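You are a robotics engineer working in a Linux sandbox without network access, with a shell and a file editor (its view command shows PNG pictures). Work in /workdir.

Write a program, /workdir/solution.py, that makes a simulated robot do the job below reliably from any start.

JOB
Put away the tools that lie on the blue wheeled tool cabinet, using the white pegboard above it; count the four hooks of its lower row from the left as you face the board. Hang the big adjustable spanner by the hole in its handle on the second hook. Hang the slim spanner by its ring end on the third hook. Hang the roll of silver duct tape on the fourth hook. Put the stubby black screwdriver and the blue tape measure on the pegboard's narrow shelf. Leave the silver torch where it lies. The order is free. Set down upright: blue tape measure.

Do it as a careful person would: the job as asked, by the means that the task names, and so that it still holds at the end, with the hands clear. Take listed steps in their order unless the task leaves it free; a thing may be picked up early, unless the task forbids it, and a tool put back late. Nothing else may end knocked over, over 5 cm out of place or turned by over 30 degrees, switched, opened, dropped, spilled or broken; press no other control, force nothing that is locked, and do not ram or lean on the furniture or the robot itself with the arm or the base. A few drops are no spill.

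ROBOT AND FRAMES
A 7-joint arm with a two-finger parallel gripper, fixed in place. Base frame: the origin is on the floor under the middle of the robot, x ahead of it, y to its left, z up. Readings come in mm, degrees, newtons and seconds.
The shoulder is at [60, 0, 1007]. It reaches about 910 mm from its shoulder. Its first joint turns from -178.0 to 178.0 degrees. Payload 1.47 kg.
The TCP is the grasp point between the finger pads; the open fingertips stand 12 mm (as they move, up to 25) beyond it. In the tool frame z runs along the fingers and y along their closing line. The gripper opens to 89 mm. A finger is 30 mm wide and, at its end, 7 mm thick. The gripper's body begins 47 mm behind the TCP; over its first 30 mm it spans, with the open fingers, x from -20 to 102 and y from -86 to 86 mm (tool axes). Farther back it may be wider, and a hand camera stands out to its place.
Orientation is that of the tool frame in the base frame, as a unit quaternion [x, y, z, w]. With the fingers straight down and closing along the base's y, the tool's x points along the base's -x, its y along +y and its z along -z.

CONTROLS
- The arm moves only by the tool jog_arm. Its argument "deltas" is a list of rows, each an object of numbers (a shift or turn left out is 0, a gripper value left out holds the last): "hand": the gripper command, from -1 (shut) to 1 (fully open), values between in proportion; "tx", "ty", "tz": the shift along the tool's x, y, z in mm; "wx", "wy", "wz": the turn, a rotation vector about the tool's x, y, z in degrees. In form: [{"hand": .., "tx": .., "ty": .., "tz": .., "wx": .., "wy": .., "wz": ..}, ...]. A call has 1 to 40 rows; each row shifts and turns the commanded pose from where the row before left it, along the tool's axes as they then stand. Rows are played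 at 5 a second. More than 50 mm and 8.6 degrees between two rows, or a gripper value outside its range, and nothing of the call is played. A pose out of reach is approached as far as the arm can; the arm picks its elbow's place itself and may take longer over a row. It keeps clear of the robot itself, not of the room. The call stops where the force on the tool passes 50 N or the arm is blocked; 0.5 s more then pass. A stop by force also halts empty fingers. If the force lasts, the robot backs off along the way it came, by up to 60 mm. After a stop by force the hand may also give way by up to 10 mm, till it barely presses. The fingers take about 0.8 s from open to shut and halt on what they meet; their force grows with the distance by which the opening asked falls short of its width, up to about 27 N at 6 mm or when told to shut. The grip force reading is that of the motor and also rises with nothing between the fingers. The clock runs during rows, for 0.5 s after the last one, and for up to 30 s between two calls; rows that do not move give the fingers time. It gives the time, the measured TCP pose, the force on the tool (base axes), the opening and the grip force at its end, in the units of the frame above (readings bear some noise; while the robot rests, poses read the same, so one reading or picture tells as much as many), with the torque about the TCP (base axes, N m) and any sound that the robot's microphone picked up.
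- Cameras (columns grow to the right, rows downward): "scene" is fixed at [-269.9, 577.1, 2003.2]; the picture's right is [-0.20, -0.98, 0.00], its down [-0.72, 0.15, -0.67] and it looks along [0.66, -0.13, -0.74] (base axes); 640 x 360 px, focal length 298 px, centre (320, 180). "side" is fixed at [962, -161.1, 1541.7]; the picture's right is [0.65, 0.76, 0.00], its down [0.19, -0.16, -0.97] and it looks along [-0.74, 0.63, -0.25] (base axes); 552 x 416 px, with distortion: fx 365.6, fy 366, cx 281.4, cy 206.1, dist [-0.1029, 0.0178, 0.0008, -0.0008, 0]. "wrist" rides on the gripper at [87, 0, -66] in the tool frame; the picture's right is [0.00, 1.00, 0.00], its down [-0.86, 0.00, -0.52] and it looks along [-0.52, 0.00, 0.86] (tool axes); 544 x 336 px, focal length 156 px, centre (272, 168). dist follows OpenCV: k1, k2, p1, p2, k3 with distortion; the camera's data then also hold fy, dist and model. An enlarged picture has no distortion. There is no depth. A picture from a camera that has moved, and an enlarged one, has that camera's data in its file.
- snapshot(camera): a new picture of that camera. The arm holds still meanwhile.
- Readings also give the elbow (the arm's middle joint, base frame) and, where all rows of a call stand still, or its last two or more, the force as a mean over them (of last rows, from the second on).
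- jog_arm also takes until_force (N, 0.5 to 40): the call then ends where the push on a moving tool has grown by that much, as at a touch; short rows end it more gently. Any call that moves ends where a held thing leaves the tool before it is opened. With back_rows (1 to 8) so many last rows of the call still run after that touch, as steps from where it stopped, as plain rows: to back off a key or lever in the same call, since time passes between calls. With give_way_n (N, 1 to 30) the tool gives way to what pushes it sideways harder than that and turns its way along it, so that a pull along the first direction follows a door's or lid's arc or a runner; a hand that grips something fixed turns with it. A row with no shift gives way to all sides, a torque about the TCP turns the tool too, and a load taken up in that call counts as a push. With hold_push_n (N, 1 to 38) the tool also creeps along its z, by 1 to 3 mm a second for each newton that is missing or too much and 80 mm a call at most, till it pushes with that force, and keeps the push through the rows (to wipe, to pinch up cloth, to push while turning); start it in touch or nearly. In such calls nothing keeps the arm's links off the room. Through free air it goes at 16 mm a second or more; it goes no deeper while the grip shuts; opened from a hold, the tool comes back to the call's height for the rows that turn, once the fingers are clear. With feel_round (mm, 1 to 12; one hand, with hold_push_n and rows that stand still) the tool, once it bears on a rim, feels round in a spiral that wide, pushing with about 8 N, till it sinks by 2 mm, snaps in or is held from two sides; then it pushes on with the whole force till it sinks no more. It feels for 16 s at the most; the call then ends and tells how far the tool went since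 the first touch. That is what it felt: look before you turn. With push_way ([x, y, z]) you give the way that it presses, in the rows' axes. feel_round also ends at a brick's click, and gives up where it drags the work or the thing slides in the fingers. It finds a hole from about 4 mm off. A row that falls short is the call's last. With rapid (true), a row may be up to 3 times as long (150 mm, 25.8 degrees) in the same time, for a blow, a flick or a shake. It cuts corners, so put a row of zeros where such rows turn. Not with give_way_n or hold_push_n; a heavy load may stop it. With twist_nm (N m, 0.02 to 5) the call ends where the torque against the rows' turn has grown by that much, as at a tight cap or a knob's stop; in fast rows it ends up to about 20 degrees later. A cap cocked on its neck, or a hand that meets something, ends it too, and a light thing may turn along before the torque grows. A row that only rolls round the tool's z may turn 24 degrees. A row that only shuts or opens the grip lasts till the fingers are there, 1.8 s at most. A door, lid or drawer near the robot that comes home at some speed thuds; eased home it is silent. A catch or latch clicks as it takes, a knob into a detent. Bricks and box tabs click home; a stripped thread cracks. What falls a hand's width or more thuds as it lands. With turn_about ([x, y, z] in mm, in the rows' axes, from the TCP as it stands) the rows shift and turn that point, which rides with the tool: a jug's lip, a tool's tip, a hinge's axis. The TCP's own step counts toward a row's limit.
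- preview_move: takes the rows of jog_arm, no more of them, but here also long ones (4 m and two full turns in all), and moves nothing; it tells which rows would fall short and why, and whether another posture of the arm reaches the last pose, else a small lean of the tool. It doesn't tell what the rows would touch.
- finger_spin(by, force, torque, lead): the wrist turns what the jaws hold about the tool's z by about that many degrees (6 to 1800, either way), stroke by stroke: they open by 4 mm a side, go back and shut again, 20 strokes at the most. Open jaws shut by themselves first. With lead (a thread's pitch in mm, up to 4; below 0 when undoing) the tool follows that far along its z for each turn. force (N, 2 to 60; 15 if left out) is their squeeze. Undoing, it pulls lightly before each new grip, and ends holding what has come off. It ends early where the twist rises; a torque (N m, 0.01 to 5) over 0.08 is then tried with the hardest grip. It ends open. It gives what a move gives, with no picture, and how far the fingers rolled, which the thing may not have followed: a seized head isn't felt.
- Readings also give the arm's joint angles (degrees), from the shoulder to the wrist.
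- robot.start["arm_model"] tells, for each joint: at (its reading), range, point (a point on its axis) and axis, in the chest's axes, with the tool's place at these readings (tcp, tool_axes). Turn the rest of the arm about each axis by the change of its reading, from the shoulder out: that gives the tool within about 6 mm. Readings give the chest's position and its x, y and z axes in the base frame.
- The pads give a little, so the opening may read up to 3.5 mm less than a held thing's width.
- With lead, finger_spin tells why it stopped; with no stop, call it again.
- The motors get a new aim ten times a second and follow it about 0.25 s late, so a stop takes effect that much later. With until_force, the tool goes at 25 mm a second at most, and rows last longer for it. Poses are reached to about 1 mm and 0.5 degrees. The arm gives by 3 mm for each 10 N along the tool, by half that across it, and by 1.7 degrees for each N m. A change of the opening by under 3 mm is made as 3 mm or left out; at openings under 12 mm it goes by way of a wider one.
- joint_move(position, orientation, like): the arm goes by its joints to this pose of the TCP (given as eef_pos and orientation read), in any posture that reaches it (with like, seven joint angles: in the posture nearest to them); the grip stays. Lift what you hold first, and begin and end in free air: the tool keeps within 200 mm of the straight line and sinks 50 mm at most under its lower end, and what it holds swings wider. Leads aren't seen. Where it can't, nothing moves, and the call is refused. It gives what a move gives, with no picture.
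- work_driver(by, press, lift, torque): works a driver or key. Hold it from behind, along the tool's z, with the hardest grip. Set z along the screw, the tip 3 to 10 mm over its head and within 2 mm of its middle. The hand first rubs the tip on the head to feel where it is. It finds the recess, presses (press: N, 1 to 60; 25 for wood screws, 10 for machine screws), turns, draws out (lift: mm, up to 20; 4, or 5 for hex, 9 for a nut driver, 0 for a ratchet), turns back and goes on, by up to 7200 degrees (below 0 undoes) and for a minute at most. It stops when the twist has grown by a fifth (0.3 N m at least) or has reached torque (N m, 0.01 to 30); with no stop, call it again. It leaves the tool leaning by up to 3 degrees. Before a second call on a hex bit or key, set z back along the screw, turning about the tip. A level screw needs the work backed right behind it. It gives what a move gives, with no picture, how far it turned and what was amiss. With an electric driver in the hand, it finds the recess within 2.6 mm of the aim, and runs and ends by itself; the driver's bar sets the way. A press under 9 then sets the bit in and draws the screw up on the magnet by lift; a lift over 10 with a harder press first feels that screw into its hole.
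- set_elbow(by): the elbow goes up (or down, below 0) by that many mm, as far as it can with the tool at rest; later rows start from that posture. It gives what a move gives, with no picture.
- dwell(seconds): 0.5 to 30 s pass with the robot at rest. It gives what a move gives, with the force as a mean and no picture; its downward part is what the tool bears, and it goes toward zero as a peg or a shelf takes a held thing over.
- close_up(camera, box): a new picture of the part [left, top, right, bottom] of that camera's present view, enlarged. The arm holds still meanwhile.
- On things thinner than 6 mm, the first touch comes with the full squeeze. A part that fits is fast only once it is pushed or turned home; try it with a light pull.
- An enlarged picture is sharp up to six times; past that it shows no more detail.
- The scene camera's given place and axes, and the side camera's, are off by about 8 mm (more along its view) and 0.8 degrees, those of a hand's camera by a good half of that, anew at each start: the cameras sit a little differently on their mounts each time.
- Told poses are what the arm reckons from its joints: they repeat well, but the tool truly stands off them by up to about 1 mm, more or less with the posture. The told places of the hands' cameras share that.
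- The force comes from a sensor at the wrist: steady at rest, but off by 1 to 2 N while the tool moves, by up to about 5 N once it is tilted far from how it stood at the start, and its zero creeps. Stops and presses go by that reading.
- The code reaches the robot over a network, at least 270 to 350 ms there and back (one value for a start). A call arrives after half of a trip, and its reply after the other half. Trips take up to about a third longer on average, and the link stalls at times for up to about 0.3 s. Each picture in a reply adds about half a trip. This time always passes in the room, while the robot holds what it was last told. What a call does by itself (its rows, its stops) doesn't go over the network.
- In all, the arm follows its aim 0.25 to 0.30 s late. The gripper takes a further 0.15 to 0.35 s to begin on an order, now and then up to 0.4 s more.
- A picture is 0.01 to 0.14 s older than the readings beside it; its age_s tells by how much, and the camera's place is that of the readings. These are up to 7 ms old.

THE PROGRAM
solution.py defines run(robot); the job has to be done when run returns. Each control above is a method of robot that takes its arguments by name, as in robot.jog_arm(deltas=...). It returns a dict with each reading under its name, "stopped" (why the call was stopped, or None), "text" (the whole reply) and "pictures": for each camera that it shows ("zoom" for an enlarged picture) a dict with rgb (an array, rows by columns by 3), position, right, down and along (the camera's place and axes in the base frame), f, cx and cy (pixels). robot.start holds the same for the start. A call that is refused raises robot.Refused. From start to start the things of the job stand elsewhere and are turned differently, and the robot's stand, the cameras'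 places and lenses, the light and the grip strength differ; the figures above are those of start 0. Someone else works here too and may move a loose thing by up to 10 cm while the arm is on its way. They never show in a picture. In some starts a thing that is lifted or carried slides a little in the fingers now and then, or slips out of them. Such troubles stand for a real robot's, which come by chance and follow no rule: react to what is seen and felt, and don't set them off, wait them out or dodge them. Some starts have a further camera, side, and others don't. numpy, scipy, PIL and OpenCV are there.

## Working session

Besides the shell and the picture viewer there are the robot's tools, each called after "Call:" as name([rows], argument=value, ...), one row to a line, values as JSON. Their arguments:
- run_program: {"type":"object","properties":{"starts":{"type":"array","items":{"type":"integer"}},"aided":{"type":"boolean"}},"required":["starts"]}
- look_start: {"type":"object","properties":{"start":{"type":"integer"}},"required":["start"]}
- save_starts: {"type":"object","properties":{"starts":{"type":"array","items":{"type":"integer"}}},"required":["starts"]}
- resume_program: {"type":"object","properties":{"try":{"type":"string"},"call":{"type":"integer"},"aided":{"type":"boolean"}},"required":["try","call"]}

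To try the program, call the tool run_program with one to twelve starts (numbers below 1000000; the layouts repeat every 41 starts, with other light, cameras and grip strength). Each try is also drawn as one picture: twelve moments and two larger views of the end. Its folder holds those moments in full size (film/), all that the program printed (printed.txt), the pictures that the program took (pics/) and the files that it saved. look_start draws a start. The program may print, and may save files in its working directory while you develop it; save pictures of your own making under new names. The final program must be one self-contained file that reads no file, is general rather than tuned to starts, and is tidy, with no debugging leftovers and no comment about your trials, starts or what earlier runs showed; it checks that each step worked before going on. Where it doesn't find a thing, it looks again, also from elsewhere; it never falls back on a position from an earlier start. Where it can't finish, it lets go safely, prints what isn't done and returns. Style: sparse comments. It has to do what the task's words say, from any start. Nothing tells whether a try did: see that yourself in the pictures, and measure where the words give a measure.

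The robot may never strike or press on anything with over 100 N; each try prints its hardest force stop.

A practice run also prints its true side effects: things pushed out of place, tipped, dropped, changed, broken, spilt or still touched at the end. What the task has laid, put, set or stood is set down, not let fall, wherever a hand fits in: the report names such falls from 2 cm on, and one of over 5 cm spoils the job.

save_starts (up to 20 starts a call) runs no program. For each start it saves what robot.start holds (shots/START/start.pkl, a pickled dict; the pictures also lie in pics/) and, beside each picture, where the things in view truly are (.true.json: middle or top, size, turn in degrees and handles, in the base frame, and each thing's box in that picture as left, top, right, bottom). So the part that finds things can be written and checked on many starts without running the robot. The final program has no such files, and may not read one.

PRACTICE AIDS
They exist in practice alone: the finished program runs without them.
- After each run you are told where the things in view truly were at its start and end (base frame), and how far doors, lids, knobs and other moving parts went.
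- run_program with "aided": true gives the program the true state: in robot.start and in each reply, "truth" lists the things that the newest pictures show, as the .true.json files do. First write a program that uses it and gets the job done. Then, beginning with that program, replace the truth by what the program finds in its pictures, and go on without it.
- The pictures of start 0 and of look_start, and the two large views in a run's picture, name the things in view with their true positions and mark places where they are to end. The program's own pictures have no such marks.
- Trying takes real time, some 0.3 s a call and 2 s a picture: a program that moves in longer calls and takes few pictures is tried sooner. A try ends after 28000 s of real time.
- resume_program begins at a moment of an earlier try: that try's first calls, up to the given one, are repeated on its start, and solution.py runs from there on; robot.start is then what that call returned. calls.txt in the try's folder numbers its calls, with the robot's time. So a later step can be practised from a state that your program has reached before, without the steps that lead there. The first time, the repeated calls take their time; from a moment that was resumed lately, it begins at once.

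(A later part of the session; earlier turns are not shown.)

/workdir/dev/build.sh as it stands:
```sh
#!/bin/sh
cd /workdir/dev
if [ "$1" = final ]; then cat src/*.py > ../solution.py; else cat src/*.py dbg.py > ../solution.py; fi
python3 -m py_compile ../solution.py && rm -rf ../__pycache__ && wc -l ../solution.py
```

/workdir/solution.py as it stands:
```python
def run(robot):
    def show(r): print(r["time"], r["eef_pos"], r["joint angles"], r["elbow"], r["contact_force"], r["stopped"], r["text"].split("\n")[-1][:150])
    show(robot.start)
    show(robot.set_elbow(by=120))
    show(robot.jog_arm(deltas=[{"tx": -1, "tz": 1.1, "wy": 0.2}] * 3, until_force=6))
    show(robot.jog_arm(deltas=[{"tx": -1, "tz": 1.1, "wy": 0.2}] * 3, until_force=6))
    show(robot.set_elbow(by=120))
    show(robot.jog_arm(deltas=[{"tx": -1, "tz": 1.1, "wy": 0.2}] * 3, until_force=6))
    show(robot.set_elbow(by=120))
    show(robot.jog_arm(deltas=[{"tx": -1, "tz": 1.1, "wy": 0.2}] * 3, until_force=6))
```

```bash
cd /workdir/dev; ./build.sh; ls; ls src; wc -l src/*; cat src/10_head.py src/20_arm.py
```

```text
1658 ../solution.py
build.sh
cal0.py
collect.py
dbg.py
elbows.py
ex1.py
ex2.py
ex3.py
exlib.py
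exp1.py
exp2.py
exph.py
fits.py
ik.pkl
kin.py
lib.py
meas.py
meas2.py
mont.py
shots.py
slides.py
spy.py
src
summ.py
t_bench.py
t_cab.py
t_dbg.py
t_fit.py
t_hook.py
t_ik.py
t_ik2.py
t_map.py
t_pick.py
t_plan.py
t_rim.py
t_room.py
t_scr.py
t_search.py
t_show.py
t_tm.py
t_tmp.py
x0.npy
zero.py
10_head.py
20_arm.py
30_eyes.py
35_edges.py
40_things.py
50_find.py
60_plan.py
65_scout.py
70_job.py
  148 src/10_head.py
  281 src/20_arm.py
  166 src/30_eyes.py
  116 src/35_edges.py
  216 src/40_things.py
  125 src/50_find.py
  153 src/60_plan.py
  132 src/65_scout.py
  253 src/70_job.py
 1590 total
"""Put the tools on the cabinet away on the pegboard.

Work is done in a room frame: x runs right along the board, y into the board
(its face is y = 0) and z up from the floor. Lengths are in mm, angles in degrees.
"""
import copy
from collections import namedtuple

import cv2
import numpy as np
from scipy import ndimage
from scipy.optimize import least_squares
from scipy.spatial.transform import Rotation

X, Y, Z = np.eye(3)
inv = np.linalg.inv
rng = np.random.default_rng(0)

MAT = 960.0
CABINET, CABINET_Y = np.array([337.0, 226.0]), -208.0
RIM_WIDTH, RIM_HEIGHT = 6.5, 12.0
PEG_PITCH = 25.4
SHELF_Y, SHELF_Z, SHELF_DEPTH = -47.0, 1228.0, 86.0
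HOOK_XS = PEG_PITCH * np.array([-14.5, -4.5, 4.5, 14.5])
HOOK_REACH, HOOK_RISE, TIP_LENGTH = 74.0, 9.8, 19.5
TIP_WAY = np.array([0, -0.438, 0.899])


class Trouble(Exception):
    """A step did not work out."""


class Lost(Trouble):
    """The carried thing has left the fingers."""


class Regrip(Trouble):
    """The carried thing has to be laid down and taken anew."""


class Moved(Trouble):
    """The things on the mat are not where they were seen."""


# ---------------------------------------------------------------- geometry

def unit(v):
    v = np.asarray(v, float)
    return v / np.maximum(np.linalg.norm(v, axis=-1, keepdims=True), 1e-9)


def frame(p=(0, 0, 0), R=np.eye(3)):
    p, R = np.asarray(p, float), np.asarray(R, float)
    T = np.zeros(np.broadcast_shapes(p.shape[:-1], R.shape[:-2]) + (4, 4))
    T[..., :3, :3], T[..., :3, 3], T[..., 3, 3] = R, p, 1
    return T


def spin(axis, angle):
    a = np.radians(angle)
    i, j = (axis + 1) % 3, (axis + 2) % 3
    R = np.zeros(np.shape(a) + (3, 3))
    R[..., axis, axis] = 1
    R[..., i, i] = R[..., j, j] = np.cos(a)
    R[..., j, i], R[..., i, j] = np.sin(a), -np.sin(a)
    return R


def turn(axis, angle):
    return frame(R=spin(axis, angle))


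def twist(v):
    """Frames from rows of a shift and a rotation vector."""
    v = np.asarray(v, float)
    return frame(v[..., :3], Rotation.from_rotvec(v[..., 3:], degrees=True).as_matrix())


def untwist(T):
    return np.r_[T[:3, 3], Rotation.from_matrix(T[:3, :3]).as_rotvec(degrees=True)]


def apart(A, B):
    """Distance and angle between two poses."""
    d = untwist(inv(A) @ B)
    return np.linalg.norm(d[:3]), np.linalg.norm(d[3:])


def axes(z, x):
    z = unit(z)
    x = unit(x - np.dot(x, z) * z)
    return np.stack([x, np.cross(z, x), z], 1)


def moved(T, points):
    return np.asarray(points, float) @ np.swapaxes(T[..., :3, :3], -1, -2) + T[..., None, :3, 3]


def at(T, point):
    return T[..., :3, :3] @ np.asarray(point, float) + T[..., :3, 3]


def between(A, B, step, angle):
    """Poses from after A up to B, no more than a step or an angle apart."""
    d = untwist(inv(A) @ B)
    n = int(np.ceil(max(np.linalg.norm(d[:3]) / step, np.linalg.norm(d[3:]) / angle, 1e-6)))
    return list(A @ twist(np.arange(1, n + 1)[:, None] / n * d))


def heading(v):
    return np.degrees(np.arctan2(v[1], v[0]))


def grid(*ranges):
    return np.stack(np.meshgrid(*ranges, indexing="ij"), -1).reshape(-1, len(ranges)).astype(float)


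def level(T, z):
    return frame((*T[:2, 3], z), spin(2, heading(T[:, 0])))


def block(low, high):
    """An obstacle: middle, half sizes, yaw and corner radius in plan."""
    low, high = np.array(low, float), np.array(high, float)
    return np.r_[(low + high) / 2, (high - low) / 2, 0, 0]


def gaps(balls, blocks):
    """For each ball (x, y, z, radius), its distance from the nearest block."""
    best = np.full(balls.shape[:-1], 1e3)
    for x, y, z, hx, hy, hz, yaw, r in blocks:
        c, s = np.cos(np.radians(yaw)), np.sin(np.radians(yaw))
        dx, dy = balls[..., 0] - x, balls[..., 1] - y
        plan = np.hypot(np.maximum(np.abs(c * dx + s * dy) - hx + r, 0),
                        np.maximum(np.abs(c * dy - s * dx) - hy + r, 0)) - r
        best = np.minimum(best, np.hypot(np.maximum(plan, 0), np.maximum(np.abs(balls[..., 2] - z) - hz, 0)))
    return best - balls[..., 3]


def padded(points, margin):
    return (np.asarray(points)[:, None] + grid(*[(-margin, margin)] * 3)).reshape(-1, 3)


def carried(T, balls):
    p = moved(T, balls[:, :3])
    return np.concatenate([p, np.broadcast_to(balls[:, 3:], p.shape[:-1] + (1,))], -1)


# ---------------------------------------------------------------- the arm

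SHOULDER = np.array([60.0, 0, 1007])
UPPER, FORE, WRIST = np.array([[52.5, 0, 293], [-77.5, 0, 342.5], [-76, 0, 246.8]])
FLIP = np.diag([-1.0, -1, 1])
OPEN = 88.9
MAST = [block((-140, 130, 700), (-60, 210, 1500)), block((-135, 80, 1495), (15, 260, 1595))]
COLUMN = [block((-10, -70, 600), (130, 70, 1070))]
UPPER_BALLS = np.array([[20, 0, 170, 70], [52, 0, 250, 62], [52, 45, 293, 62], [52, -45, 293, 62]], float)
FORE_BALLS = np.array([[-45, 0, 35, 65], [-77, 0, 90, 54], [-77, 0, 150, 52], [-77, 0, 210, 52]], float)
YOKE_BALLS = np.array([[0, s * y, z, r] for s in (-1, 1) for y, z, r in ((35, -85, 42), (50, -40, 40), (48, 0, 44))], float)
WRIST_BALLS = np.array([[0, 0, 0, 48], [-40, 0, 10, 50], [-76, 0, -5, 50], [-76, 0, 35, 46]], float)


def finger_tip(width):
    """How far the fingertips stand beyond the TCP at an opening."""
    return np.sqrt(55.0 ** 2 - (35.5 - (OPEN - width) / 2) ** 2) - 30


def hand_balls(width):
    tip, w = finger_tip(width), width / 2
    side = [(x, w + 4, tip - z, 4) for x in (-11, 0, 11) for z in (4, 13)]
    side += [(x, w + 7, tip - z, 7) for x in (-8, 8) for z in (20, 33)]
    side += [(0, w + 13, tip - 47, 15), (0, 44 + 0.8 * w, -44 - 0.6 * w, 12), (0, 30 + w, -40 - 0.3 * w, 12),
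             (0, 31, -69, 24), (0, 25, -100, 31), (0, 17, -135, 38), (-45, 8, -100, 21)]
    middle = [(0, 0, -69, 24), (0, 0, -175, 41), (0, -45, -175, 14), (95, 0, -88, 24), (62, 0, -116, 14)]
    return np.array(side + [(x, -y, z, r) for x, y, z, r in side] + middle, float)


def links(q):
    """Frames of the upper arm, forearm, wrist yoke, wrist and tool in the base frame."""
    R3 = spin(2, q[..., 0]) @ spin(1, q[..., 1]) @ spin(2, q[..., 2])
    R4 = R3 @ spin(1, q[..., 3])
    R5 = R4 @ spin(2, q[..., 4])
    R6 = R5 @ spin(1, q[..., 5])
    elbow = SHOULDER + R3 @ UPPER
    wrist = elbow + R4 @ FORE
    return (frame(SHOULDER, R3), frame(elbow, R4), frame(wrist, R5), frame(wrist, R6),
            frame(wrist + R6 @ WRIST, R6 @ spin(2, q[..., 6]) @ FLIP))


def solve(T, limits):
    """Joint angles that give a tool pose, sampled over the last joint."""
    q7 = np.arange(limits[6, 0], limits[6, 1], 2.0)
    R6 = T[:3, :3] @ FLIP @ spin(2, -q7)
    wrist = T[:3, 3] - SHOULDER - R6 @ WRIST
    a, b = np.linalg.norm(UPPER), np.linalg.norm(FORE)
    bend = ((wrist ** 2).sum(1) - a * a - b * b) / (2 * a * b)
    q7, R6, wrist, bend = (v[np.abs(bend) < 0.985] for v in (q7, R6, wrist, bend))
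    q4 = np.degrees(np.arccos(bend) + np.arctan2(UPPER[0], UPPER[2]) - np.arctan2(FORE[0], FORE[2]))
    R4 = spin(1, q4)
    w, w3 = unit(wrist), unit(UPPER + R4 @ FORE)
    cone = (w3 * R4[:, :, 2]).sum(1)
    f3 = unit(R4[:, :, 2] - cone[:, None] * w3)
    lean = (R6[:, :, 1] * w).sum(1)
    e1 = unit(R6[:, :, 1] - lean[:, None] * w)
    swivel = -cone * lean / np.sqrt((1 - cone ** 2) * (1 - lean ** 2) + 1e-12)
    found = []
    for side in (1, -1):
        f = swivel[:, None] * e1 + side * np.sqrt(np.clip(1 - swivel ** 2, 0, 1))[:, None] * np.cross(w, e1)
        R3 = np.stack([w, f, np.cross(w, f)], 2) @ np.stack([w3, f3, np.cross(w3, f3)], 1)
        M = np.swapaxes(R3 @ R4, 1, 2) @ R6
        for s in (1, -1):
            q = np.degrees([np.arctan2(s * R3[:, 1, 2], s * R3[:, 0, 2]), s * np.arccos(np.clip(R3[:, 2, 2], -1, 1)),
                            np.arctan2(s * R3[:, 2, 1], -s * R3[:, 2, 0]), np.radians(q4),
                            np.arctan2(-M[:, 0, 1], M[:, 1, 1]), np.arctan2(-M[:, 2, 0], M[:, 2, 2]), np.radians(q7)])
            found.append(q.T[np.abs(swivel) < 1])
    q = np.concatenate(found)
    return q[((q > limits[:, 0]) & (q < limits[:, 1])).all(1)]


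class Arm:
    """Moves the robot in the room frame, clear of the blocks it is given."""

    def __init__(self, robot):
        self.robot, self.reading = robot, robot.start
        self.limits = np.array(robot.start["arm_model"]["range"]) + [8, -8]
        self.room = np.eye(4)
        self.blocks = []
        self.load = None
        self.held_width = None

    @property
    def pose(self):
        R = Rotation.from_quat(self.reading["orientation"]).as_matrix()
        return inv(self.room) @ frame(self.reading["eef_pos"], R)

    @property
    def joints(self):
        return np.array(self.reading["joint angles"], float)

    @property
    def width(self):
        return self.reading["width"]

    @property
    def force(self):
        return self.room[:3, :3].T @ np.array(self.reading.get("mean force", self.reading["contact_force"]))

    def tool_balls(self, width=None, load=None):
        balls = hand_balls(self.width if width is None else width)
        load = self.load if load is None else load
        return balls if load is None else np.vstack([balls, load])

    def arm_gap(self, q, blocks):
        parts = [carried(T, b) for T, b in zip(links(q), (UPPER_BALLS, FORE_BALLS, YOKE_BALLS, WRIST_BALLS))]
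        balls = np.concatenate(parts, -2)
        own = np.minimum(gaps(balls, MAST).min(-1), gaps(balls[..., 8:, :], COLUMN).min(-1))
        balls[..., :3] = moved(inv(self.room), balls[..., :3])
        return np.minimum(own, gaps(balls, blocks).min(-1))

    def gap(self, q):
        tool, balls = links(q)[4], self.tool_balls()
        own = gaps(carried(tool, balls), MAST + COLUMN).min(-1) - 20
        own = np.minimum(own, np.minimum(150 - q[..., 3], 160 - q[..., 5]) * 4)
        tool = inv(self.room) @ tool
        room = gaps(carried(tool, balls), self.blocks).min(-1)
        if self.load is not None:
            room = np.minimum(room, np.minimum(500 - np.abs(tool[..., 0, 3]), 490 + tool[..., 1, 3]))
        return np.minimum(np.minimum(own, room), self.arm_gap(q, self.blocks))

    def strain(self, q):
        """A cost for postures with a low elbow, a stretched arm, a straight wrist or a joint near its stop."""
        room = np.minimum(q - self.limits[:, 0], self.limits[:, 1] - q)
        return (np.clip(25 - room, 0, None).sum(-1) * 3 + np.clip(np.abs(q[..., 3] - 90) - 30, 0, None) * 3
                + np.clip(18 - np.abs(q[..., 5]), 0, None) * 2 + (1300 - links(q)[1][..., 2, 3]) * 0.5)

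    def postures(self, poses, blocks):
        """Ways through the poses without a jump of the joints: their first and last postures and a cost."""
        poses = poses[:1] + [T for a, b in zip(poses, poses[1:]) for T in between(a, b, 110, 25)]
        track = [solve(self.room @ poses[0], self.limits)]
        for before, T in zip(poses, poses[1:]):
            q = solve(self.room @ T, self.limits)
            if not len(q) or not len(track[0]):
                return np.zeros((0, 7)), np.zeros((0, 7)), np.zeros(0)
            jump = np.linalg.norm(track[-1][:, None] - q, axis=2)
            distance, angle = apart(before, T)
            smooth = jump.min(1) < 14 + 0.7 * distance + 2.5 * angle
            track = [t[smooth] for t in track + [q[jump.argmin(1)]]]
        track = np.array(track)
        gap = self.arm_gap(track, blocks).min(0)
        cost = self.strain(track).max(0) + np.clip(50 - gap, 0, None) * 2
        return track[0, gap > 8], track[-1, gap > 8], cost[gap > 8]

    def passable(self, a, b, need):
        q = np.linspace(a, b, int(np.abs(b - a).max() / 2) + 2)
        away = np.abs(q - a).max(1), np.abs(q - b).max(1)
        gap = self.gap(q)
        return (gap >= np.minimum(need, np.minimum(gap[0] + 0.5 * away[0], gap[-1] + 0.5 * away[1]) - 1)).all()

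    def route(self, goal, need=25):
        """Postures that lead to the goal, by growing a tree from each end."""
        start = self.joints
        if self.passable(start, goal, need):
            return [goal]
        trees = [[(start, None)], [(goal, None)]]
        for n in range(500):
            spread = 20 + n / 5
            aim = start + rng.random() * (goal - start) + rng.normal(0, spread, 7)
            aim = np.clip(aim, *self.limits.T)
            if self.gap(aim) < need + 10:
                continue
            ends = []
            for tree in trees:
                node = min(tree, key=lambda t: np.linalg.norm(t[0] - aim))
                if self.passable(node[0], aim, need):
                    tree.append((aim, node))
                    ends.append(tree[-1])
            if len(ends) == 2:
                path, node = [], ends[0]
                while node:
                    path.insert(0, node[0])
                    node = node[1]
                node = ends[1][1]
                while node:
                    path.append(node[0])
                    node = node[1]
                return self.shorten(path, need)[1:]
        raise Trouble("no clear way for the arm")

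    def shorten(self, path, need):
        for _ in range(25):
            i = rng.integers(1, len(path) - 1)
            if self.passable(path[i - 1], path[i + 1], need):
                del path[i]
                if len(path) == 2:
                    break
                continue
            q = path[i] + rng.random(7) * 0.6 * ((path[i - 1] + path[i + 1]) / 2 - path[i])
            if self.gap(q) > need and self.passable(path[i - 1], q, need) and self.passable(q, path[i + 1], need):
                path[i] = q
        return path

    def take(self, reply):
        self.reading = reply
        if self.load is not None and (self.width < self.held_width * 0.55 or "left the tool" in (reply["stopped"] or "")):
            self.held_width = self.load = None
            raise Lost("it slipped out of the fingers")
        return reply["stopped"]

    def travel(self, goals, costs):
        """Go to the tool pose that the postures share, planning anew if the elbow goes its own way."""
        target = inv(self.room) @ links(goals[0])[4]
        stuck = 0
        for _ in range(14):
            way = [self.joints] + self.route(goals[(costs + np.linalg.norm(goals - self.joints, axis=1)).argmin()])
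            dense = np.concatenate([np.linspace(a, b, int(np.abs(b - a).max()) + 2)[1:] for a, b in zip(way, way[1:])])
            poses = inv(self.room) @ links(dense)[4]
            step, angle = (40, 8) if self.load is None else (25, 6)
            rows, last = [], self.pose
            for i in range(len(poses)):
                ahead = apart(last, poses[min(i + 1, len(poses) - 1)])
                if i == len(poses) - 1 or ahead[0] > step or ahead[1] > angle:
                    rows.append(i)
                    last = poses[i]
            for n in range(0, len(rows), 12):
                leg = rows[n:n + 12]
                stop = self.jog(poses[leg], 49, 8.5)
                if stop and "force" in stop:
                    raise Trouble(f"the arm was stopped on its way ({stop})")
                if not self.is_at(poses[leg[-1]]):
                    stuck += 1
                    if stuck > 1:
                        self.repose(dense[leg[-1]])
                    break
                if leg[-1] != rows[-1] and np.abs(self.joints - dense[leg[-1]]).max() > 30:
                    break
            if self.is_at(target):
                return
        raise Trouble("the arm does not get there")

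    def is_at(self, T):
        distance, angle = apart(self.pose, T)
        return distance < 5 and angle < 2.5

    def repose(self, q):
        """Let the robot change to a posture by its joints, which is only safe in free air."""
        T = links(q)[4]
        if min(self.gap(q), self.gap(self.joints)) > 70:
            try:
                self.take(self.robot.joint_move(position=T[:3, 3].tolist(), like=q.tolist(),
                                                orientation=Rotation.from_matrix(T[:3, :3]).as_quat().tolist()))
            except self.robot.Refused:
                pass

    def reach(self, poses):
        """Go to the handiest of several tool poses; earlier ones are preferred."""
        options = []
        for rank, T in enumerate(poses):
            if gaps(carried(T, self.tool_balls()), self.blocks).min() > 20:
                q, _, cost = self.postures([T], self.blocks)
                if len(q):
                    options.append(((cost + np.linalg.norm(q - self.joints, axis=1)).min() + 6 * rank, q, cost))
        if not options:
            raise Trouble("a pose is out of reach")
        self.travel(*min(options, key=lambda o: o[0])[1:])

    def jog(self, poses, step=12.0, angle=4.0, **options):
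        """Go in straight lines through the poses; returns why the arm stopped, if it did."""
        path = [self.pose]
        for T in poses:
            path += between(path[-1], T, step, angle)
        keys = ("tx", "ty", "tz", "wx", "wy", "wz")
        rows = [dict(zip(keys, untwist(inv(a) @ b).tolist())) for a, b in zip(path, path[1:])]
        for i in range(0, len(rows), 40):
            stop = self.take(self.robot.jog_arm(deltas=rows[i:i + 40], **options))
            if stop:
                return stop
        return None

    def shift(self, v, **options):
        return self.jog([frame(v) @ self.pose], **options)

    def rest(self, seconds=0.5):
        self.take(self.robot.dwell(seconds=seconds))
        return self.force

    def set_width(self, width):
        self.take(self.robot.jog_arm(deltas=[{"hand": float(np.clip(2 * width / OPEN - 1, -1, 1))}]))
```

```bash
cd /workdir/dev; cat src/60_plan.py src/65_scout.py
```

```text
# ---------------------------------------------------------------- planning

LET_GO = 13
SHELF_TOP = block((-268, -94, SHELF_Z - 9), (268, 0, SHELF_Z))
Plan = namedtuple("Plan", "cost grip postures goal")
Move = namedtuple("Move", "cost thing plan turning")


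def board_blocks(hooks):
    z = hooks[1][2]
    blocks = [block((-2000, 18, 0), (2000, 500, 3000)), block((-455, 0, 1118), (455, 100, 1800)),
              block((-268, -94, SHELF_Z - 9), (268, 0, SHELF_Z - 7)), block((-268, -96, SHELF_Z - 9), (268, -91, SHELF_Z + 15)),
              block((-455, -125, z + 90), (455, 0, 1800)), block((165, -75, z - 65), (228, 0, 1800)),
              block((-428, -98, z - 110), (-308, 0, z + 25))]
    for (x, _, z), half, reach in zip(hooks[1:], (3, 3, 14), (84, 84, 96)):
        blocks += [block((x - half, -reach + 8, z - 8), (x + half, 0, z + 3)),
                   block((x - half, -reach, z), (x + half, 12 - reach, z + 20))]
    return blocks


def cabinet_blocks(cabinet):
    """The mat comes first."""
    x, y = CABINET
    blocks = [block((-x, -y, 0), (x, y, MAT)), block((-x, -y - 45, 0), (x + 70, y, MAT - 25))]
    for s in (-1, 1):
        blocks += [block((s * (x - 4) - 4, -y, 0), (s * (x - 4) + 4, y, MAT + RIM_HEIGHT)),
                   block((-x, s * (y - 4) - 4, 0), (x, s * (y - 4) + 4, MAT + RIM_HEIGHT))]
    for part in blocks:
        part[:3], part[6] = at(cabinet, part[:3]), heading(cabinet[:, 0])
    return blocks


def under_shelf(hand):
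    return np.clip(hand[1, 3] + 110, 0, 70)


def stand_off(hand):
    """A pose before a grip, with the fingers above anything on the mat."""
    back = hand @ frame((0, 0, -65 - 0.6 * under_shelf(hand)))
    lowest = moved(back, [(-15, 0, 25), (15, 0, 25)])[:, 2].min()
    return frame((0, 0, max(MAT + 85 - lowest, 10))) @ back


def lifting(hand):
    """The way up with a thing: off the mat first, then back and over the others."""
    return [frame((0, 0, 25)) @ hand, frame((*(-65 * hand[:2, 2] - (0, under_shelf(hand))), 82)) @ hand]


def tightness(gap):
    return np.where(gap > 1.5, 400 / (np.maximum(gap, 0) + 1) + np.clip(14 - gap, 0, None) * 3, np.inf)


def sweep(poses, balls, blocks):
    """The least gap along each of several paths."""
    poses = np.asarray(poses)
    spots = carried(poses, balls)
    spots = np.concatenate([spots, (spots[..., 1:, :, :] + spots[..., :-1, :, :]) / 2], -3)
    return gaps(spots, blocks).min((-1, -2))


class Planner:
    """Chooses a grip that suits both the place where a thing lies and the one it goes to."""

    def __init__(self, robot):
        self.arm = Arm(robot)
        self.cabinet = frame((0, CABINET_Y, 0))
        self.hooks = np.outer(HOOK_XS, X) + (SHELF_Z + 190) * Z
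        self.things = [BigSpanner(), SlimSpanner(), DuctTape(), Torch(), TapeMeasure(), Screwdriver()]

    def loose(self, but=None):
        return [b for t in self.things if t is not but and t.pose is not None for b in t.blocks()]

    def blocks(self, but=None):
        return cabinet_blocks(self.cabinet) + board_blocks(self.hooks) + self.loose(but)

    def in_reach(self, poses):
        wrist = at(self.arm.room @ np.asarray(poses), (0, 0, -WRIST[2]))
        return (np.linalg.norm(wrist - SHOULDER, axis=-1) < 715).all(-1)

    def picks(self, thing, pose):
        """The grips that fit where the thing lies, with their costs."""
        blocks, found = self.blocks(thing), []
        for grip in thing.grips():
            hand = pose @ grip.pose
            if abs(hand[2, 1]) > 0.4 or hand[2, 2] > -0.3:
                continue
            path, balls = [stand_off(hand), hand, *lifting(hand)], hand_balls(grip.opening)
            low = carried(hand, balls)
            if (low[:, 2] - 1.25 * low[:, 3]).min() > MAT - 2 and self.in_reach(path):
                brush = sweep(path[2:] @ inv(grip.pose), thing.balls, blocks) < 0
                found.append((grip.cost + tightness(sweep(path, balls, blocks[1:])) + 150 * brush, grip))
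        return sorted((f for f in found if np.isfinite(f[0])), key=lambda f: f[0])

    def mat_goals(self, thing):
        """Free places on the mat, at best with the thing in line with the robot."""
        me, found = at(inv(self.arm.room), SHOULDER)[:2], []
        middle = (thing.balls[:, :3].min(0) + thing.balls[:, :3].max(0)) / 2 * (1, 1, 0)
        for x, y, off in grid(range(-240, 241, 60), range(-150, 91, 40), range(-160, 181, 20)):
            spot = at(self.cabinet, (x, y, MAT + thing.height))
            T = frame(spot, spin(2, heading(me - spot[:2]) + thing.handy + off)) @ frame(-middle)
            if (np.abs(moved(inv(self.cabinet) @ T, thing.balls[:, :3])[:, :2]) < CABINET - 50).all():
                found.append(([frame((0, 0, up)) @ T for up in (85, 30, 0)], 2 * abs(off) + 0.3 * abs(x) + 0.6 * abs(y + 30)))
        return found

    def best_goal(self, thing, hold, width, goals, bound=np.inf):
        """The best of the goals for a thing held so: its cost, its path and the postures to begin it in."""
        blocks, best = self.blocks(thing), (bound, None, None)
        paths = np.array([path for path, _ in goals])
        costs = np.array([cost for _, cost in goals], float)
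        near = np.flatnonzero(self.in_reach(paths @ hold))
        hands = paths[near] @ hold
        leaving = hands[:, -1:] @ frame(np.outer((0, -30, -60), Z))
        gap = np.min([sweep(hands, hand_balls(width), blocks[1:]), sweep(leaving, hand_balls(min(width + LET_GO, OPEN)), blocks[1:]),
                      sweep(paths[near], thing.balls, self.loose(thing)) - 8], 0)
        gap[sweep(leaving, hand_balls(width), [SHELF_TOP]) < 0] = 0
        for cost, n in sorted(zip(costs[near] + tightness(gap), near)):
            if cost >= best[0]:
                break
            first, _, strain = self.arm.postures(list(paths[n] @ hold), blocks)
            if len(first) and cost + strain.min() < best[0]:
                best = (cost + strain.min(), list(paths[n]), (first, strain))
        return best

    def plan(self, thing, goals, final=True):
        blocks, best = self.blocks(thing), Plan(np.inf, None, None, None)
        for cost, grip in self.picks(thing, thing.pose):
            if cost >= best.cost:
                break
            if final and not grip.final:
                continue
            hand = thing.pose @ grip.pose
            first, _, strain = self.arm.postures([stand_off(hand), hand, lifting(hand)[1]], blocks)
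            if len(first):
                cost += strain.min()
                rest, path, _ = self.best_goal(thing, grip.pose, grip.width, goals, best.cost - cost)
                if path:
                    best = Plan(cost + rest, grip, (first, strain), path)
        return best

    def next_move(self, thing):
        """Straight to its place, or first to a handier spot on the mat if that is much easier."""
        goals, pose = thing.goals(self.hooks), thing.pose
        direct = self.plan(thing, goals)
        if direct.cost > 300:
            first = self.plan(thing, self.mat_goals(thing), False)
            if first.cost + 80 < direct.cost:
                thing.pose = first.goal[-1]
                cost, thing.pose = max(first.cost, self.plan(thing, goals).cost) + 80, pose
                if cost < direct.cost:
                    return Move(cost, thing, first, True)
        return Move(direct.cost, thing, direct, False)


# ---------------------------------------------------------------- looking round

class Scout(Planner):
    """Finds the furniture and the things with the hand's camera."""

    def __init__(self, robot):
        super().__init__(robot)
        self.eyes = Eyes(self.arm)

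    @property
    def on_the_mat(self):
        return [thing for thing in self.things if not thing.placed]

    def keep_clear(self, of_board=0):
        self.arm.blocks = self.blocks() + [block((-350, -445, 0), (350, 0, MAT + 68)), block((-900, -of_board, 0), (900, 50, 2000))]

    def find_bearings(self):
        arm, robot = self.arm, self.arm.robot
        for attempt in range(3):
            picture = robot.snapshot(camera="scene")["pictures"]["scene"]
            cabinet, score = find_cabinet(View(picture), np.eye(4), 1300, 5.0, range(0, 180, 4))
            if score > 0.5:
                break
            arm.shift((0, 0, 80), until_force=10)
        else:
            raise Trouble("the cabinet was not found")
        if cabinet[:3, 1] @ cabinet[:3, 3] < 0:
            cabinet = cabinet @ turn(2, 180)
        arm.room = cabinet @ inv(self.cabinet)
        self.keep_clear(180)
        arm.reach([aimed((x, y, 1400), at(self.cabinet, MAT * Z), roll=roll)
                   for roll in (0, 180) for y in (-470, -400) for x in (0, 100, -100)])
        cabinet, score = find_cabinet(self.eyes.look(), self.cabinet, 440, 2.5, (-3, 0, 3))
        if score > 0.5:
            arm.room = arm.room @ cabinet @ inv(self.cabinet)
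        for aside in (0, 35, -35):
            if self.find_board(at(inv(arm.room), SHOULDER)[0] * 0.4 + aside):
                return
        raise Trouble("the pegboard's hooks were not found")

    def find_board(self, x):
        """Five views of the holes fix the board and the camera's mount."""
        arm, views = self.arm, []
        self.keep_clear(130)
        for across, rise, roll in ((0, 0, 0), (-90, 0, -55), (110, 0, 0), (0, 40, 55), (-110, -30, 0)):
            arm.reach([aimed((x + across, y, z + rise), (x - across * 0.4, 0, 1420 - rise), roll=roll * k, raise_by=25)
                       for k in (1, 0.7, 0.3) for y, z in ((-270, 1440), (-300, 1410), (-340, 1380))])
            views.append(self.eyes.look())
        room, mount, hole, misfit = fit_board(views, arm.room)
        if misfit > 0.9:
            return False
        for view in views:
            view.pose = inv(room) @ view.told @ mount
        middle, score = find_hook_row(views, hole)
        if score < 0.2:
            return False
        arm.room, self.eyes.mount = room @ frame(middle * X), mount
        self.hooks[:, 2] = middle[2]
        return True

    def mat_views(self, side, nearer):
        """Enlarged views of the whole mat from over one half of it."""
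        eyes = [(side * x, y + nearer, z) for x, y, z in ((150, -360, 1370), (120, -400, 1350), (80, -320, 1370), (150, -300, 1370))]
        self.keep_clear()
        self.arm.reach([aimed(eye, (side * 160, -200, MAT), up=Y, roll=roll) for roll in (0, -side * 40, side * 40) for eye in eyes])
        parts = (((-30, 337), (-440, -200)), ((-30, 337), (-240, 15)), ((-337, 30), (-440, 15)))
        return [self.eyes.look(grid(side * np.array(xs), ys, (MAT, MAT + 40))) for xs, ys in parts]

    def survey(self):
        """Find what lies on the mat, looking again from elsewhere while something is missing."""
        first = 1 if self.arm.pose[0, 3] > 0 else -1
        for nearer in (0, 90):
            views = self.mat_views(first, nearer) + self.mat_views(-first, nearer)
            rim = settle(RIM, self.cabinet, views, (5, 4, 0, 0, 0, 0.5), True, self.cabinet, (5, 1.5), 150)
            if rim.score > 0.5:
                self.cabinet = rim.pose
            found = []
            for thing in self.on_the_mat:
                seen = on_mat(thing.edges, thing.pose, views) if thing.pose is not None else None
                thing.pose = seen.pose if seen and seen.score > 0.6 else None
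                found += [thing] * (thing.pose is not None)
            for thing in [t for t in self.on_the_mat if t.pose is None]:
                seen, edges = search(thing, without(views, found), self.cabinet)
                if seen.score > 0.48:
                    thing.pose, thing.edges = seen.pose, edges
                    found.append(thing)
            if len(found) == len(self.on_the_mat):
                return

    def others(self, thing):
        return [t for t in self.on_the_mat if t is not thing and t.pose is not None]

    def sight(self, thing, view, spread=3.0):
        return on_mat(thing.edges, thing.pose, without([view], self.others(thing)), spread)

    def close_look(self, thing):
        return self.eyes.look(padded(moved(thing.pose, thing.balls[:, :3]), 24))

    def confirm(self, thing):
        """Make sure that a thing still lies where it was seen."""
        seen = self.sight(thing, self.close_look(thing))
        if seen.score < 0.42:
            raise Moved("it is not where it was seen")
        thing.pose = frame(seen.pose[:3, 3], (thing.pose if thing.symmetric else seen.pose)[:3, :3])

    def confirm_neighbours(self, thing):
        view = self.eyes.look()
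        for other in self.others(thing):
            if np.linalg.norm(at(other.pose, other.middle) - at(thing.pose, thing.middle)) < 280:
                seen = self.sight(other, view)
                if seen.sight > 0.5 and seen.score < 0.3:
                    raise Moved(f"the {other.name} is not where it was seen")

    def is_in_place(self, thing):
        """Whether it shows where it was let go."""
        seen = settle(thing.edges, thing.pose, [self.close_look(thing)], thing.leeway, False, thing.pose, trust=0.005)
        if seen.score > 0.4:
            thing.pose = seen.pose
        return seen.score > 0.4

    def inspect(self, thing):
        """Look from the front, and if need be from both sides, whether it is in its place."""
        spot = at(thing.pose, thing.middle)
        for aside in (0, 90, -90):
            self.keep_clear()
            self.arm.reach([aimed((spot[0] * k + aside, y, spot[2] + rise), spot, raise_by=22)
                            for k in (1, 0.8, 0.6) for y, rise in ((-260, 70), (-310, 40), (-330, 130))])
            if self.is_in_place(thing):
                return True
        return False
```

```bash
cd /workdir/dev; cat src/70_job.py; cat t_ik2.py; cat dbg.py
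```

```text
# ---------------------------------------------------------------- the job

MOST_TRIES = 8


class Job(Scout):
    def __init__(self, robot):
        super().__init__(robot)
        self.tools = [t for kind in (Screwdriver, TapeMeasure, DuctTape, Spanner) for t in self.things if isinstance(t, kind)]
        self.hold = None
        self.way_out = []

    def hands(self, path):
        return [T @ self.hold for T in path]

    def held_pose(self):
        return self.arm.pose @ inv(self.hold)

    def set_hold(self, thing, pose):
        self.hold = inv(pose) @ self.arm.pose
        self.arm.load, self.arm.held_width = carried(inv(self.hold), thing.balls), self.arm.width

    def back_out(self):
        way, self.way_out = self.way_out, []
        if way:
            self.arm.jog(way, step=5, until_force=20)

    def pick(self, thing, plan):
        arm, grip = self.arm, plan.grip
        self.keep_clear()
        arm.set_width(grip.opening)
        arm.travel(*plan.postures)
        self.confirm(thing)
        if thing.tries % 2:
            self.confirm_neighbours(thing)
        hand = thing.pose @ grip.pose
        if sweep([stand_off(hand), hand], hand_balls(grip.opening), self.blocks(thing)[1:]) < 0:
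            raise Trouble("there is no room for the fingers")
        self.way_out = [stand_off(hand)]
        if arm.jog([stand_off(hand), hand], until_force=6):
            raise Moved("the hand met something on its way down")
        seen = refit(thing.edges, thing.pose, without([self.close_look(thing)], self.others(thing)),
                     (9, 9, 0, 0, 0, 9), True, frame(at(thing.pose, thing.middle)), 0.25)
        off = untwist(inv(seen.pose @ grip.pose) @ arm.pose)
        if seen.score < 0.15 < seen.sight or np.linalg.norm(off[:3]) > 6:
            raise Moved("it is not between the fingers")
        arm.set_width(0)
        if abs(arm.width - grip.width) > 6:
            arm.set_width(grip.opening)
            raise Moved("the fingers did not close on it as they should")
        thing.pose = arm.pose @ inv(grip.pose @ twist(off * (1, 0, 1, 0, 1, 0)))
        if isinstance(thing, Spanner):
            seen = self.sight(thing, self.eyes.look(padded(moved(thing.pose, thing.telltale), 24)), 1.5)
            thing.pose = seen.pose if seen.score > 0.5 else thing.pose
        self.set_hold(thing, thing.pose)
        thing.pose, self.way_out = None, lifting(arm.pose)[1:]
        arm.jog(lifting(arm.pose))
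        self.way_out = []

    def check_hold(self, thing):
        """Look how the thing sits in the fingers now; returns how far it has slid or turned."""
        arm, start, exact = self.arm, self.arm.pose, isinstance(thing, Spanner)
        for aside in (0, 60, -60) if exact else (0,):
            if aside:
                arm.jog([frame(aside * X) @ start], step=20)
            pose = self.held_pose()
            view = self.eyes.look(padded(moved(pose, thing.telltale), 28))
            seen = refit(thing.edges, pose, [view], (7, 0.6, 7, 0.7, 10, 0.7), exact, arm.pose, 0.05 if exact else 0.25)
            slid = max(apart(pose, seen.pose))
            if seen.score > 0.65 if exact else seen.score > 0.5 and slid > 10:
                self.set_hold(thing, seen.pose)
                return slid
        return 0

    def present(self, thing, goals, planned=None):
        """Bring the held thing to where a goal's path begins, and give that path."""
        arm = self.arm
        for _ in range(4):
            path = planned and self.best_goal(thing, self.hold, arm.width, [(planned, 0)], 350)
            _, planned, postures = path if path and path[1] else self.best_goal(thing, self.hold, arm.width, goals)
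            if planned is None:
                raise Regrip("it cannot go there as it is held")
            self.keep_clear()
            arm.travel(*postures)
            if self.check_hold(thing) < 5:
                return planned
        raise Regrip("it keeps sliding in the fingers")

    def lower(self, depth):
        """Go down gently till the held thing bears on something."""
        if not self.arm.shift((0, 0, -depth), step=1, until_force=3):
            raise Trouble("nothing takes its weight")

    def let_go(self, thing, pose, placed):
        arm = self.arm
        thing.pose, thing.placed, arm.load = pose, placed, None
        arm.set_width(arm.width + LET_GO)
        self.way_out = [arm.pose @ frame((0, 0, -70)) if placed else stand_off(arm.pose)]
        self.back_out()

    def carry_in(self, path):
        """Take the held thing along a path to just over its end; a touch near a station shifts the rest."""
        arm, aside = self.arm, np.eye(4)
        self.way_out = [arm.pose]
        for hand in self.hands(path[1:-1]):
            if arm.jog([aside @ hand], until_force=5):
                short = (arm.pose - hand)[:3, 3] * (1, 1, 0)
                aside = frame(short + 2 * unit(short))
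                if np.linalg.norm(short) > 12 or arm.jog([aside @ hand], until_force=5):
                    raise Trouble("it met something on the way to its place")
            self.way_out.insert(0, aside @ hand)
        arm.jog([frame((0, 0, 10)) @ aside @ path[-1] @ self.hold], step=4, until_force=4)

    def set_down(self, thing, goals, planned=None, placed=True):
        path = self.present(thing, goals, planned)
        self.carry_in(path)
        self.lower(26)
        pose = self.held_pose()
        if placed and pose[2, 3] > path[-1][2, 3] + 15:
            raise Trouble("it comes to rest too high")
        self.let_go(thing, pose if placed and isinstance(thing, DuctTape) else level(pose, path[-1][2, 3]), placed)

    def thread(self, thing, path):
        """Lower a spanner's hole over the hook's tip, and feel that it has caught."""
        arm = self.arm
        over, through = self.hands(path[1:3])
        self.way_out = [frame((0, -70, -30)) @ over]
        if arm.jog([frame((0, -25, -5)) @ over], step=20) or arm.jog([over], until_force=4) or arm.jog([over]):
            raise Trouble("it met the hook too soon")
        self.way_out.insert(0, over)
        if arm.jog([through], step=2, until_force=3):
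            raise Trouble("the hook's tip missed the hole")
        self.way_out.insert(0, through)
        if not arm.shift(path[2][:3, 0] * (thing.play + 4), step=1, until_force=2.5):
            raise Trouble("the hook does not hold it")
        arm.jog([through])

    def ease_along(self, path):
        """Follow a path on the hook, giving way where it binds."""
        arm, relief = self.arm, np.zeros(3)
        free = arm.rest()
        for T in [T for a, b in zip(path, path[1:]) for T in between(a, b, 4, 9)]:
            for _ in range(4):
                stop = arm.jog([frame(relief) @ T @ self.hold], step=2, angle=2.5, until_force=6)
                push = arm.force - free
                if np.linalg.norm(push) > 3:
                    relief += unit(push) * min(0.12 * np.linalg.norm(push), 1)
                if not stop:
                    break
            else:
                raise Trouble("it binds on the hook")
            self.way_out.insert(0, arm.pose)

    def hang(self, thing, goals, planned):
        path = self.present(thing, goals, planned)
        self.thread(thing, path)
        self.ease_along(path[2:])
        self.lower(thing.play + 6)
        self.let_go(thing, self.held_pose(), True)

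    def deliver(self, thing, planned):
        for _ in range(3):
            try:
                return (self.hang if isinstance(thing, Spanner) else self.set_down)(thing, thing.goals(self.hooks), planned)
            except (Lost, Regrip):
                raise
            except Trouble as trouble:
                print(f"{thing.name}: {trouble}")
                self.back_out()
        raise Regrip("it needs a new grip")

    def choose(self):
        """The next move: in the usual order, unless a tool is hemmed in."""
        moves = []
        for thing in self.tools:
            if not thing.placed and thing.pose is not None and thing.tries < MOST_TRIES:
                moves.append(self.next_move(thing))
                if moves[-1].cost < (520 if isinstance(thing, ShelfThing) else 380):
                    return moves[-1]
        return min((move for move in moves if move.plan.grip), key=lambda move: move.cost, default=None)

    def put_away(self, move):
        thing = move.thing
        thing.tries += 1
        self.pick(thing, move.plan)
        if move.turning:
            return self.set_down(thing, self.mat_goals(thing), move.plan.goal, False)
        self.deliver(thing, move.plan.goal)
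        if not self.is_in_place(thing) and not self.inspect(thing):
            thing.placed = False
            raise Moved("it did not stay in its place")

    def lay_down(self):
        """Lower whatever is held onto the freest part of the mat, just as it is held."""
        arm = self.arm
        load, arm.load = arm.load, None
        if load is None:
            return
        self.back_out()
        spots = grid(range(-220, 221, 40), range(-300, -139, 40), [MAT])
        poses = frame(spots, arm.pose[:3, :3])
        room = np.minimum(gaps(carried(poses, arm.tool_balls(load=load)) * (1, 1, 0, 1) + (0, 0, MAT, 0), self.loose()).min(1), 40)
        down = poses[(room - 0.05 * np.linalg.norm(spots - arm.pose[:3, 3], axis=1)).argmax()]
        arm.jog([frame((0, 0, max(arm.pose[2, 3] - MAT, 130))) @ down], until_force=10)
        arm.jog([down], step=3, until_force=3)
        arm.set_width(arm.width + LET_GO)
        arm.jog([stand_off(arm.pose)], until_force=10)

    def recover(self, move, trouble):
        """Get back to an empty hand in free air, and find the things anew if they may have moved."""
        arm, thing = self.arm, move.thing
        try:
            if arm.load is not None:
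                self.back_out()
                self.set_down(thing, self.mat_goals(thing), placed=False)
        except Trouble:
            self.lay_down()
        if thing.pose is None:
            arm.set_width(move.plan.grip.opening)
            self.way_out = [arm.pose @ frame((0, 0, -70))] if self.way_out else []
        self.back_out()
        if thing.pose is None or isinstance(trouble, Moved):
            self.survey()
        if thing.pose is None and not move.turning:
            thing.pose = move.plan.goal[-1]
            thing.placed = self.inspect(thing)
            thing.pose = thing.pose if thing.placed else None

    def work(self):
        self.find_bearings()
        for _ in range(3):
            self.survey()
            while move := self.choose():
                try:
                    self.put_away(move)
                except Trouble as trouble:
                    print(f"{move.thing.name}: {trouble}")
                    self.recover(move, trouble)
            for thing in self.tools:
                thing.placed = thing.placed and self.inspect(thing)
            if all(thing.placed for thing in self.tools):
                return


def run(robot):
    job = Job(robot)
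    try:
        job.work()
    except (Trouble, robot.Refused) as trouble:
        print(f"Stopped: {trouble}")
        job.lay_down()
    left = [thing.name for thing in job.tools if not thing.placed]
    print("Not done: " + ", ".join(left) if left else "All five tools are put away.")
exec(open('/workdir/dev/lib.py').read())
import re
LIM=np.array(Fake(0).start['arm_model']['range'],float);print(LIM.T)
def error(A,T):
    R=T[...,:3,:3]@np.swapaxes(A[...,:3,:3],-1,-2)
    return np.concatenate([(T-A)[...,:3,3]/300,np.stack([R[...,2,1]-R[...,1,2],R[...,0,2]-R[...,2,0],R[...,1,0]-R[...,0,1]],-1)/2],-1)
def step(q,T,W,lim,damp):
    A=links(q[...,None,:]+np.vstack([np.zeros(7),np.eye(7)*0.1]))[4]
    J=np.swapaxes(error(A[...,:1,:,:],A[...,1:,:,:]),-1,-2)/0.1;e=error(A[...,0,:,:],T)[...,None]
    free=np.ones_like(q)*W
    for _ in range(2):
        K=J*free[...,None,:]
        d=(np.swapaxes(K,-1,-2)@np.linalg.solve(K@np.swapaxes(J,-1,-2)+damp*np.eye(6),e))[...,0]
        free=free*((np.abs(np.clip(q+d,*lim.T)-q)>1e-3)|(np.abs(d)<1e-3))
    return np.clip(q+d,*lim.T)
seqs=[]
for run in sorted(glob.glob('/workdir/runs/01[5-7]*')):
    cur=[]
    for l in open(run+'/spy.txt'):
        m=re.match(r'(\d+) (\S+) (\S+) (.*)-> ([\d.]+) \[.*?\] (\[.*?\]) F',l)
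        if not m: continue
        if m.group(2).startswith(('ease_along','rest<ease','thread','shift<thread','shift<lower','set_width<let','back_out<let')) and 'leant' not in l and (cur or 'thread' in l): cur.append(np.array(eval(m.group(6)),float))
        else:
            if len(cur)>8: seqs.append((os.path.basename(run),m.group(1),np.array(cur)))
            cur=[]
def sim(Q,W,damp):
    q=Q[0];out=[q];P=links(Q)[4]
    for a,b in zip(P,P[1:]):
        for T in between(a,b,6,2): q=step(q,T,W,LIM+[3,-3],damp)
        out.append(q)
    return np.array(out)
for W in (np.ones(7),np.array([.5,.5,.5,.5,1,1,1]),np.array([1,1,1,1,.5,.5,.5])):
    E=[np.abs(sim(Q,W,1e-8)-Q).max() for _,_,Q in seqs];print(W,np.round(E).astype(int).tolist(),np.median(E))
for r,n,Q in seqs:
    S=sim(Q,np.ones(7),1e-8)
    if np.abs(S-Q).max()>25: print(r,n,'\n',np.c_[Q,np.full(len(Q),999),S].round().astype(int)[3::2])

import sys,pickle,time,traceback
LOG={'views':[],'fits':[],'notes':[]};_spy=[None];_job=[None]
def _where(n=2):
    names=[];f=sys._getframe(n);thing=''
    while f and f.f_code.co_name not in('work','run','_run'):
        if not f.f_code.co_name.startswith(('<','_')): names.append(f.f_code.co_name)
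        if not thing and isinstance(f.f_locals.get('other',f.f_locals.get('thing')),Thing): thing=f.f_locals.get('other',f.f_locals.get('thing')).name
        f=f.f_back
    return thing,'<'.join(names)
def _note(*a):
    print('#',*a,file=_spy[0]._log,flush=True)
class Spy:
    def __init__(s,robot,log): s._r=robot;s.start=robot.start;s.Refused=robot.Refused;s._log=log;s._last=robot.start;s._n=0;s._truth=None
    def __getattr__(s,name):
        f=getattr(s._r,name)
        def call(**k):
            s._n+=1
            short={a:(np.round(b,1).tolist() if a in('position','like') else b) for a,b in k.items() if a not in('deltas','orientation')}
            if 'deltas' in k: short['rows']=len(k['deltas']);short['sum']={a:round(sum(r.get(a,0) for r in k['deltas']),1) for a in k['deltas'][0]}
            try: r=f(**k)
            except s.Refused as e:
                s._n-=1;print(name,short,'REFUSED',e,'from',s._last['joint angles'],file=s._log,flush=True);raise
            s._truth=r.get('truth')
            w='<'.join(x for x in _where()[1].split('<') if x not in('jog','call','take'))
            if 'eef_pos' in r:
                s._last=r;extra=[l for l in r['text'].split('\n') if not l.startswith(('time','eef','orient','contact','wrist_t','width','finger_f','joint a','elbow','chest','mean','joints allow','truth'))]
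                room=_job[0].arm.room if _job[0] else np.eye(4)
                print(s._n,'<'.join(w.split('<')[:2]),name,short,'->',r['time'],at(inv(room),r['eef_pos']).round(1).tolist(),np.round(r['joint angles']).astype(int).tolist(),'F',(room[:3,:3].T@r.get('mean force',r['contact_force'])).round(1).tolist(),'w',r['width'],r['stopped'],extra,file=s._log,flush=True)
            else: print(s._n,name,short,file=s._log,flush=True)
            return r
        return call
_look=Eyes.look
def _spied_look(self,points=None):
    v=_look(self,points);v.id=len(LOG['views']);j=_job[0]
    LOG['views'].append(dict(png=cv2.imencode('.png',v.rgb.astype(np.uint8))[1],free=cv2.imencode('.png',v.free.astype(np.uint8))[1],f=v.f,centre=v.centre,told=v.told,pose=v.pose,id=v.id,where=_where(),truth=_spy[0]._truth,room=self.arm.room,tool=self.arm.pose,width=self.arm.width,call=_spy[0]._n,hold=j.hold,hooks=j.hooks.copy(),cabinet=j.cabinet,things={t.name:(t.pose,t.placed) for t in j.things}))
    return v
Eyes.look=_spied_look
_settle=settle
def settle(edges,start,views,spread,signed,*a,**k):
    r=_settle(edges,start,views,spread,signed,*a,**k);w=_where()
    LOG['fits'].append(dict(edges=edges,start=start,views=[getattr(v,'id',-1) for v in views],spread=spread,signed=signed,pose=r.pose,score=r.score,sight=r.sight,where=w))
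    if 'search' not in w[1]: _note('fit',len(LOG['fits'])-1,w[0],'<'.join(w[1].split('<')[:3]),'view',getattr(views[0],'id',-1),f'score {r.score:.2f} sight {r.sight:.2f}',untwist(inv(start)@r.pose).round(1).tolist())
    return r
_search=search
def search(thing,views,cabinet):
    r=_search(thing,views,cabinet)
    if r[0].pose is not None: _note('search',thing.name,f'{r[0].score:.2f}',r[0].pose[:3,3].round(1).tolist(),round(heading(r[0].pose[:,0])),r[0].pose[2,:3].round(1).tolist())
    return r
_init=Job.__init__
def _spied_init(self,robot): _init(self,robot);_job[0]=self
Job.__init__=_spied_init
_choose=Job.choose
def _spied_choose(self):
    t0=time.time();m=_choose(self)
    if m: _note('move',m.thing.name,round(m.cost),'turning' if m.turning else '','grip z',m.plan.grip.pose[:3,2].round(2).tolist(),'w',m.plan.grip.width,m.plan.grip.opening,'goal',m.plan.goal[-1][:3,3].round().tolist(),f'{time.time()-t0:.0f}s')
    return m
Job.choose=_spied_choose
_print=print
def print(*a,**k):
    _print(*a,**k)
    if 'file' not in k and _spy[0]: _print('!!',*a,file=_spy[0]._log,flush=True)
_run=run
def run(robot):
    _spy[0]=Spy(robot,open('spy.txt','w'));t0=time.time()
    try: _run(_spy[0])
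    finally:
        pickle.dump(LOG,open('log.pkl','wb'));_note('real',round(time.time()-t0),'cpu',round(time.process_time()))
```

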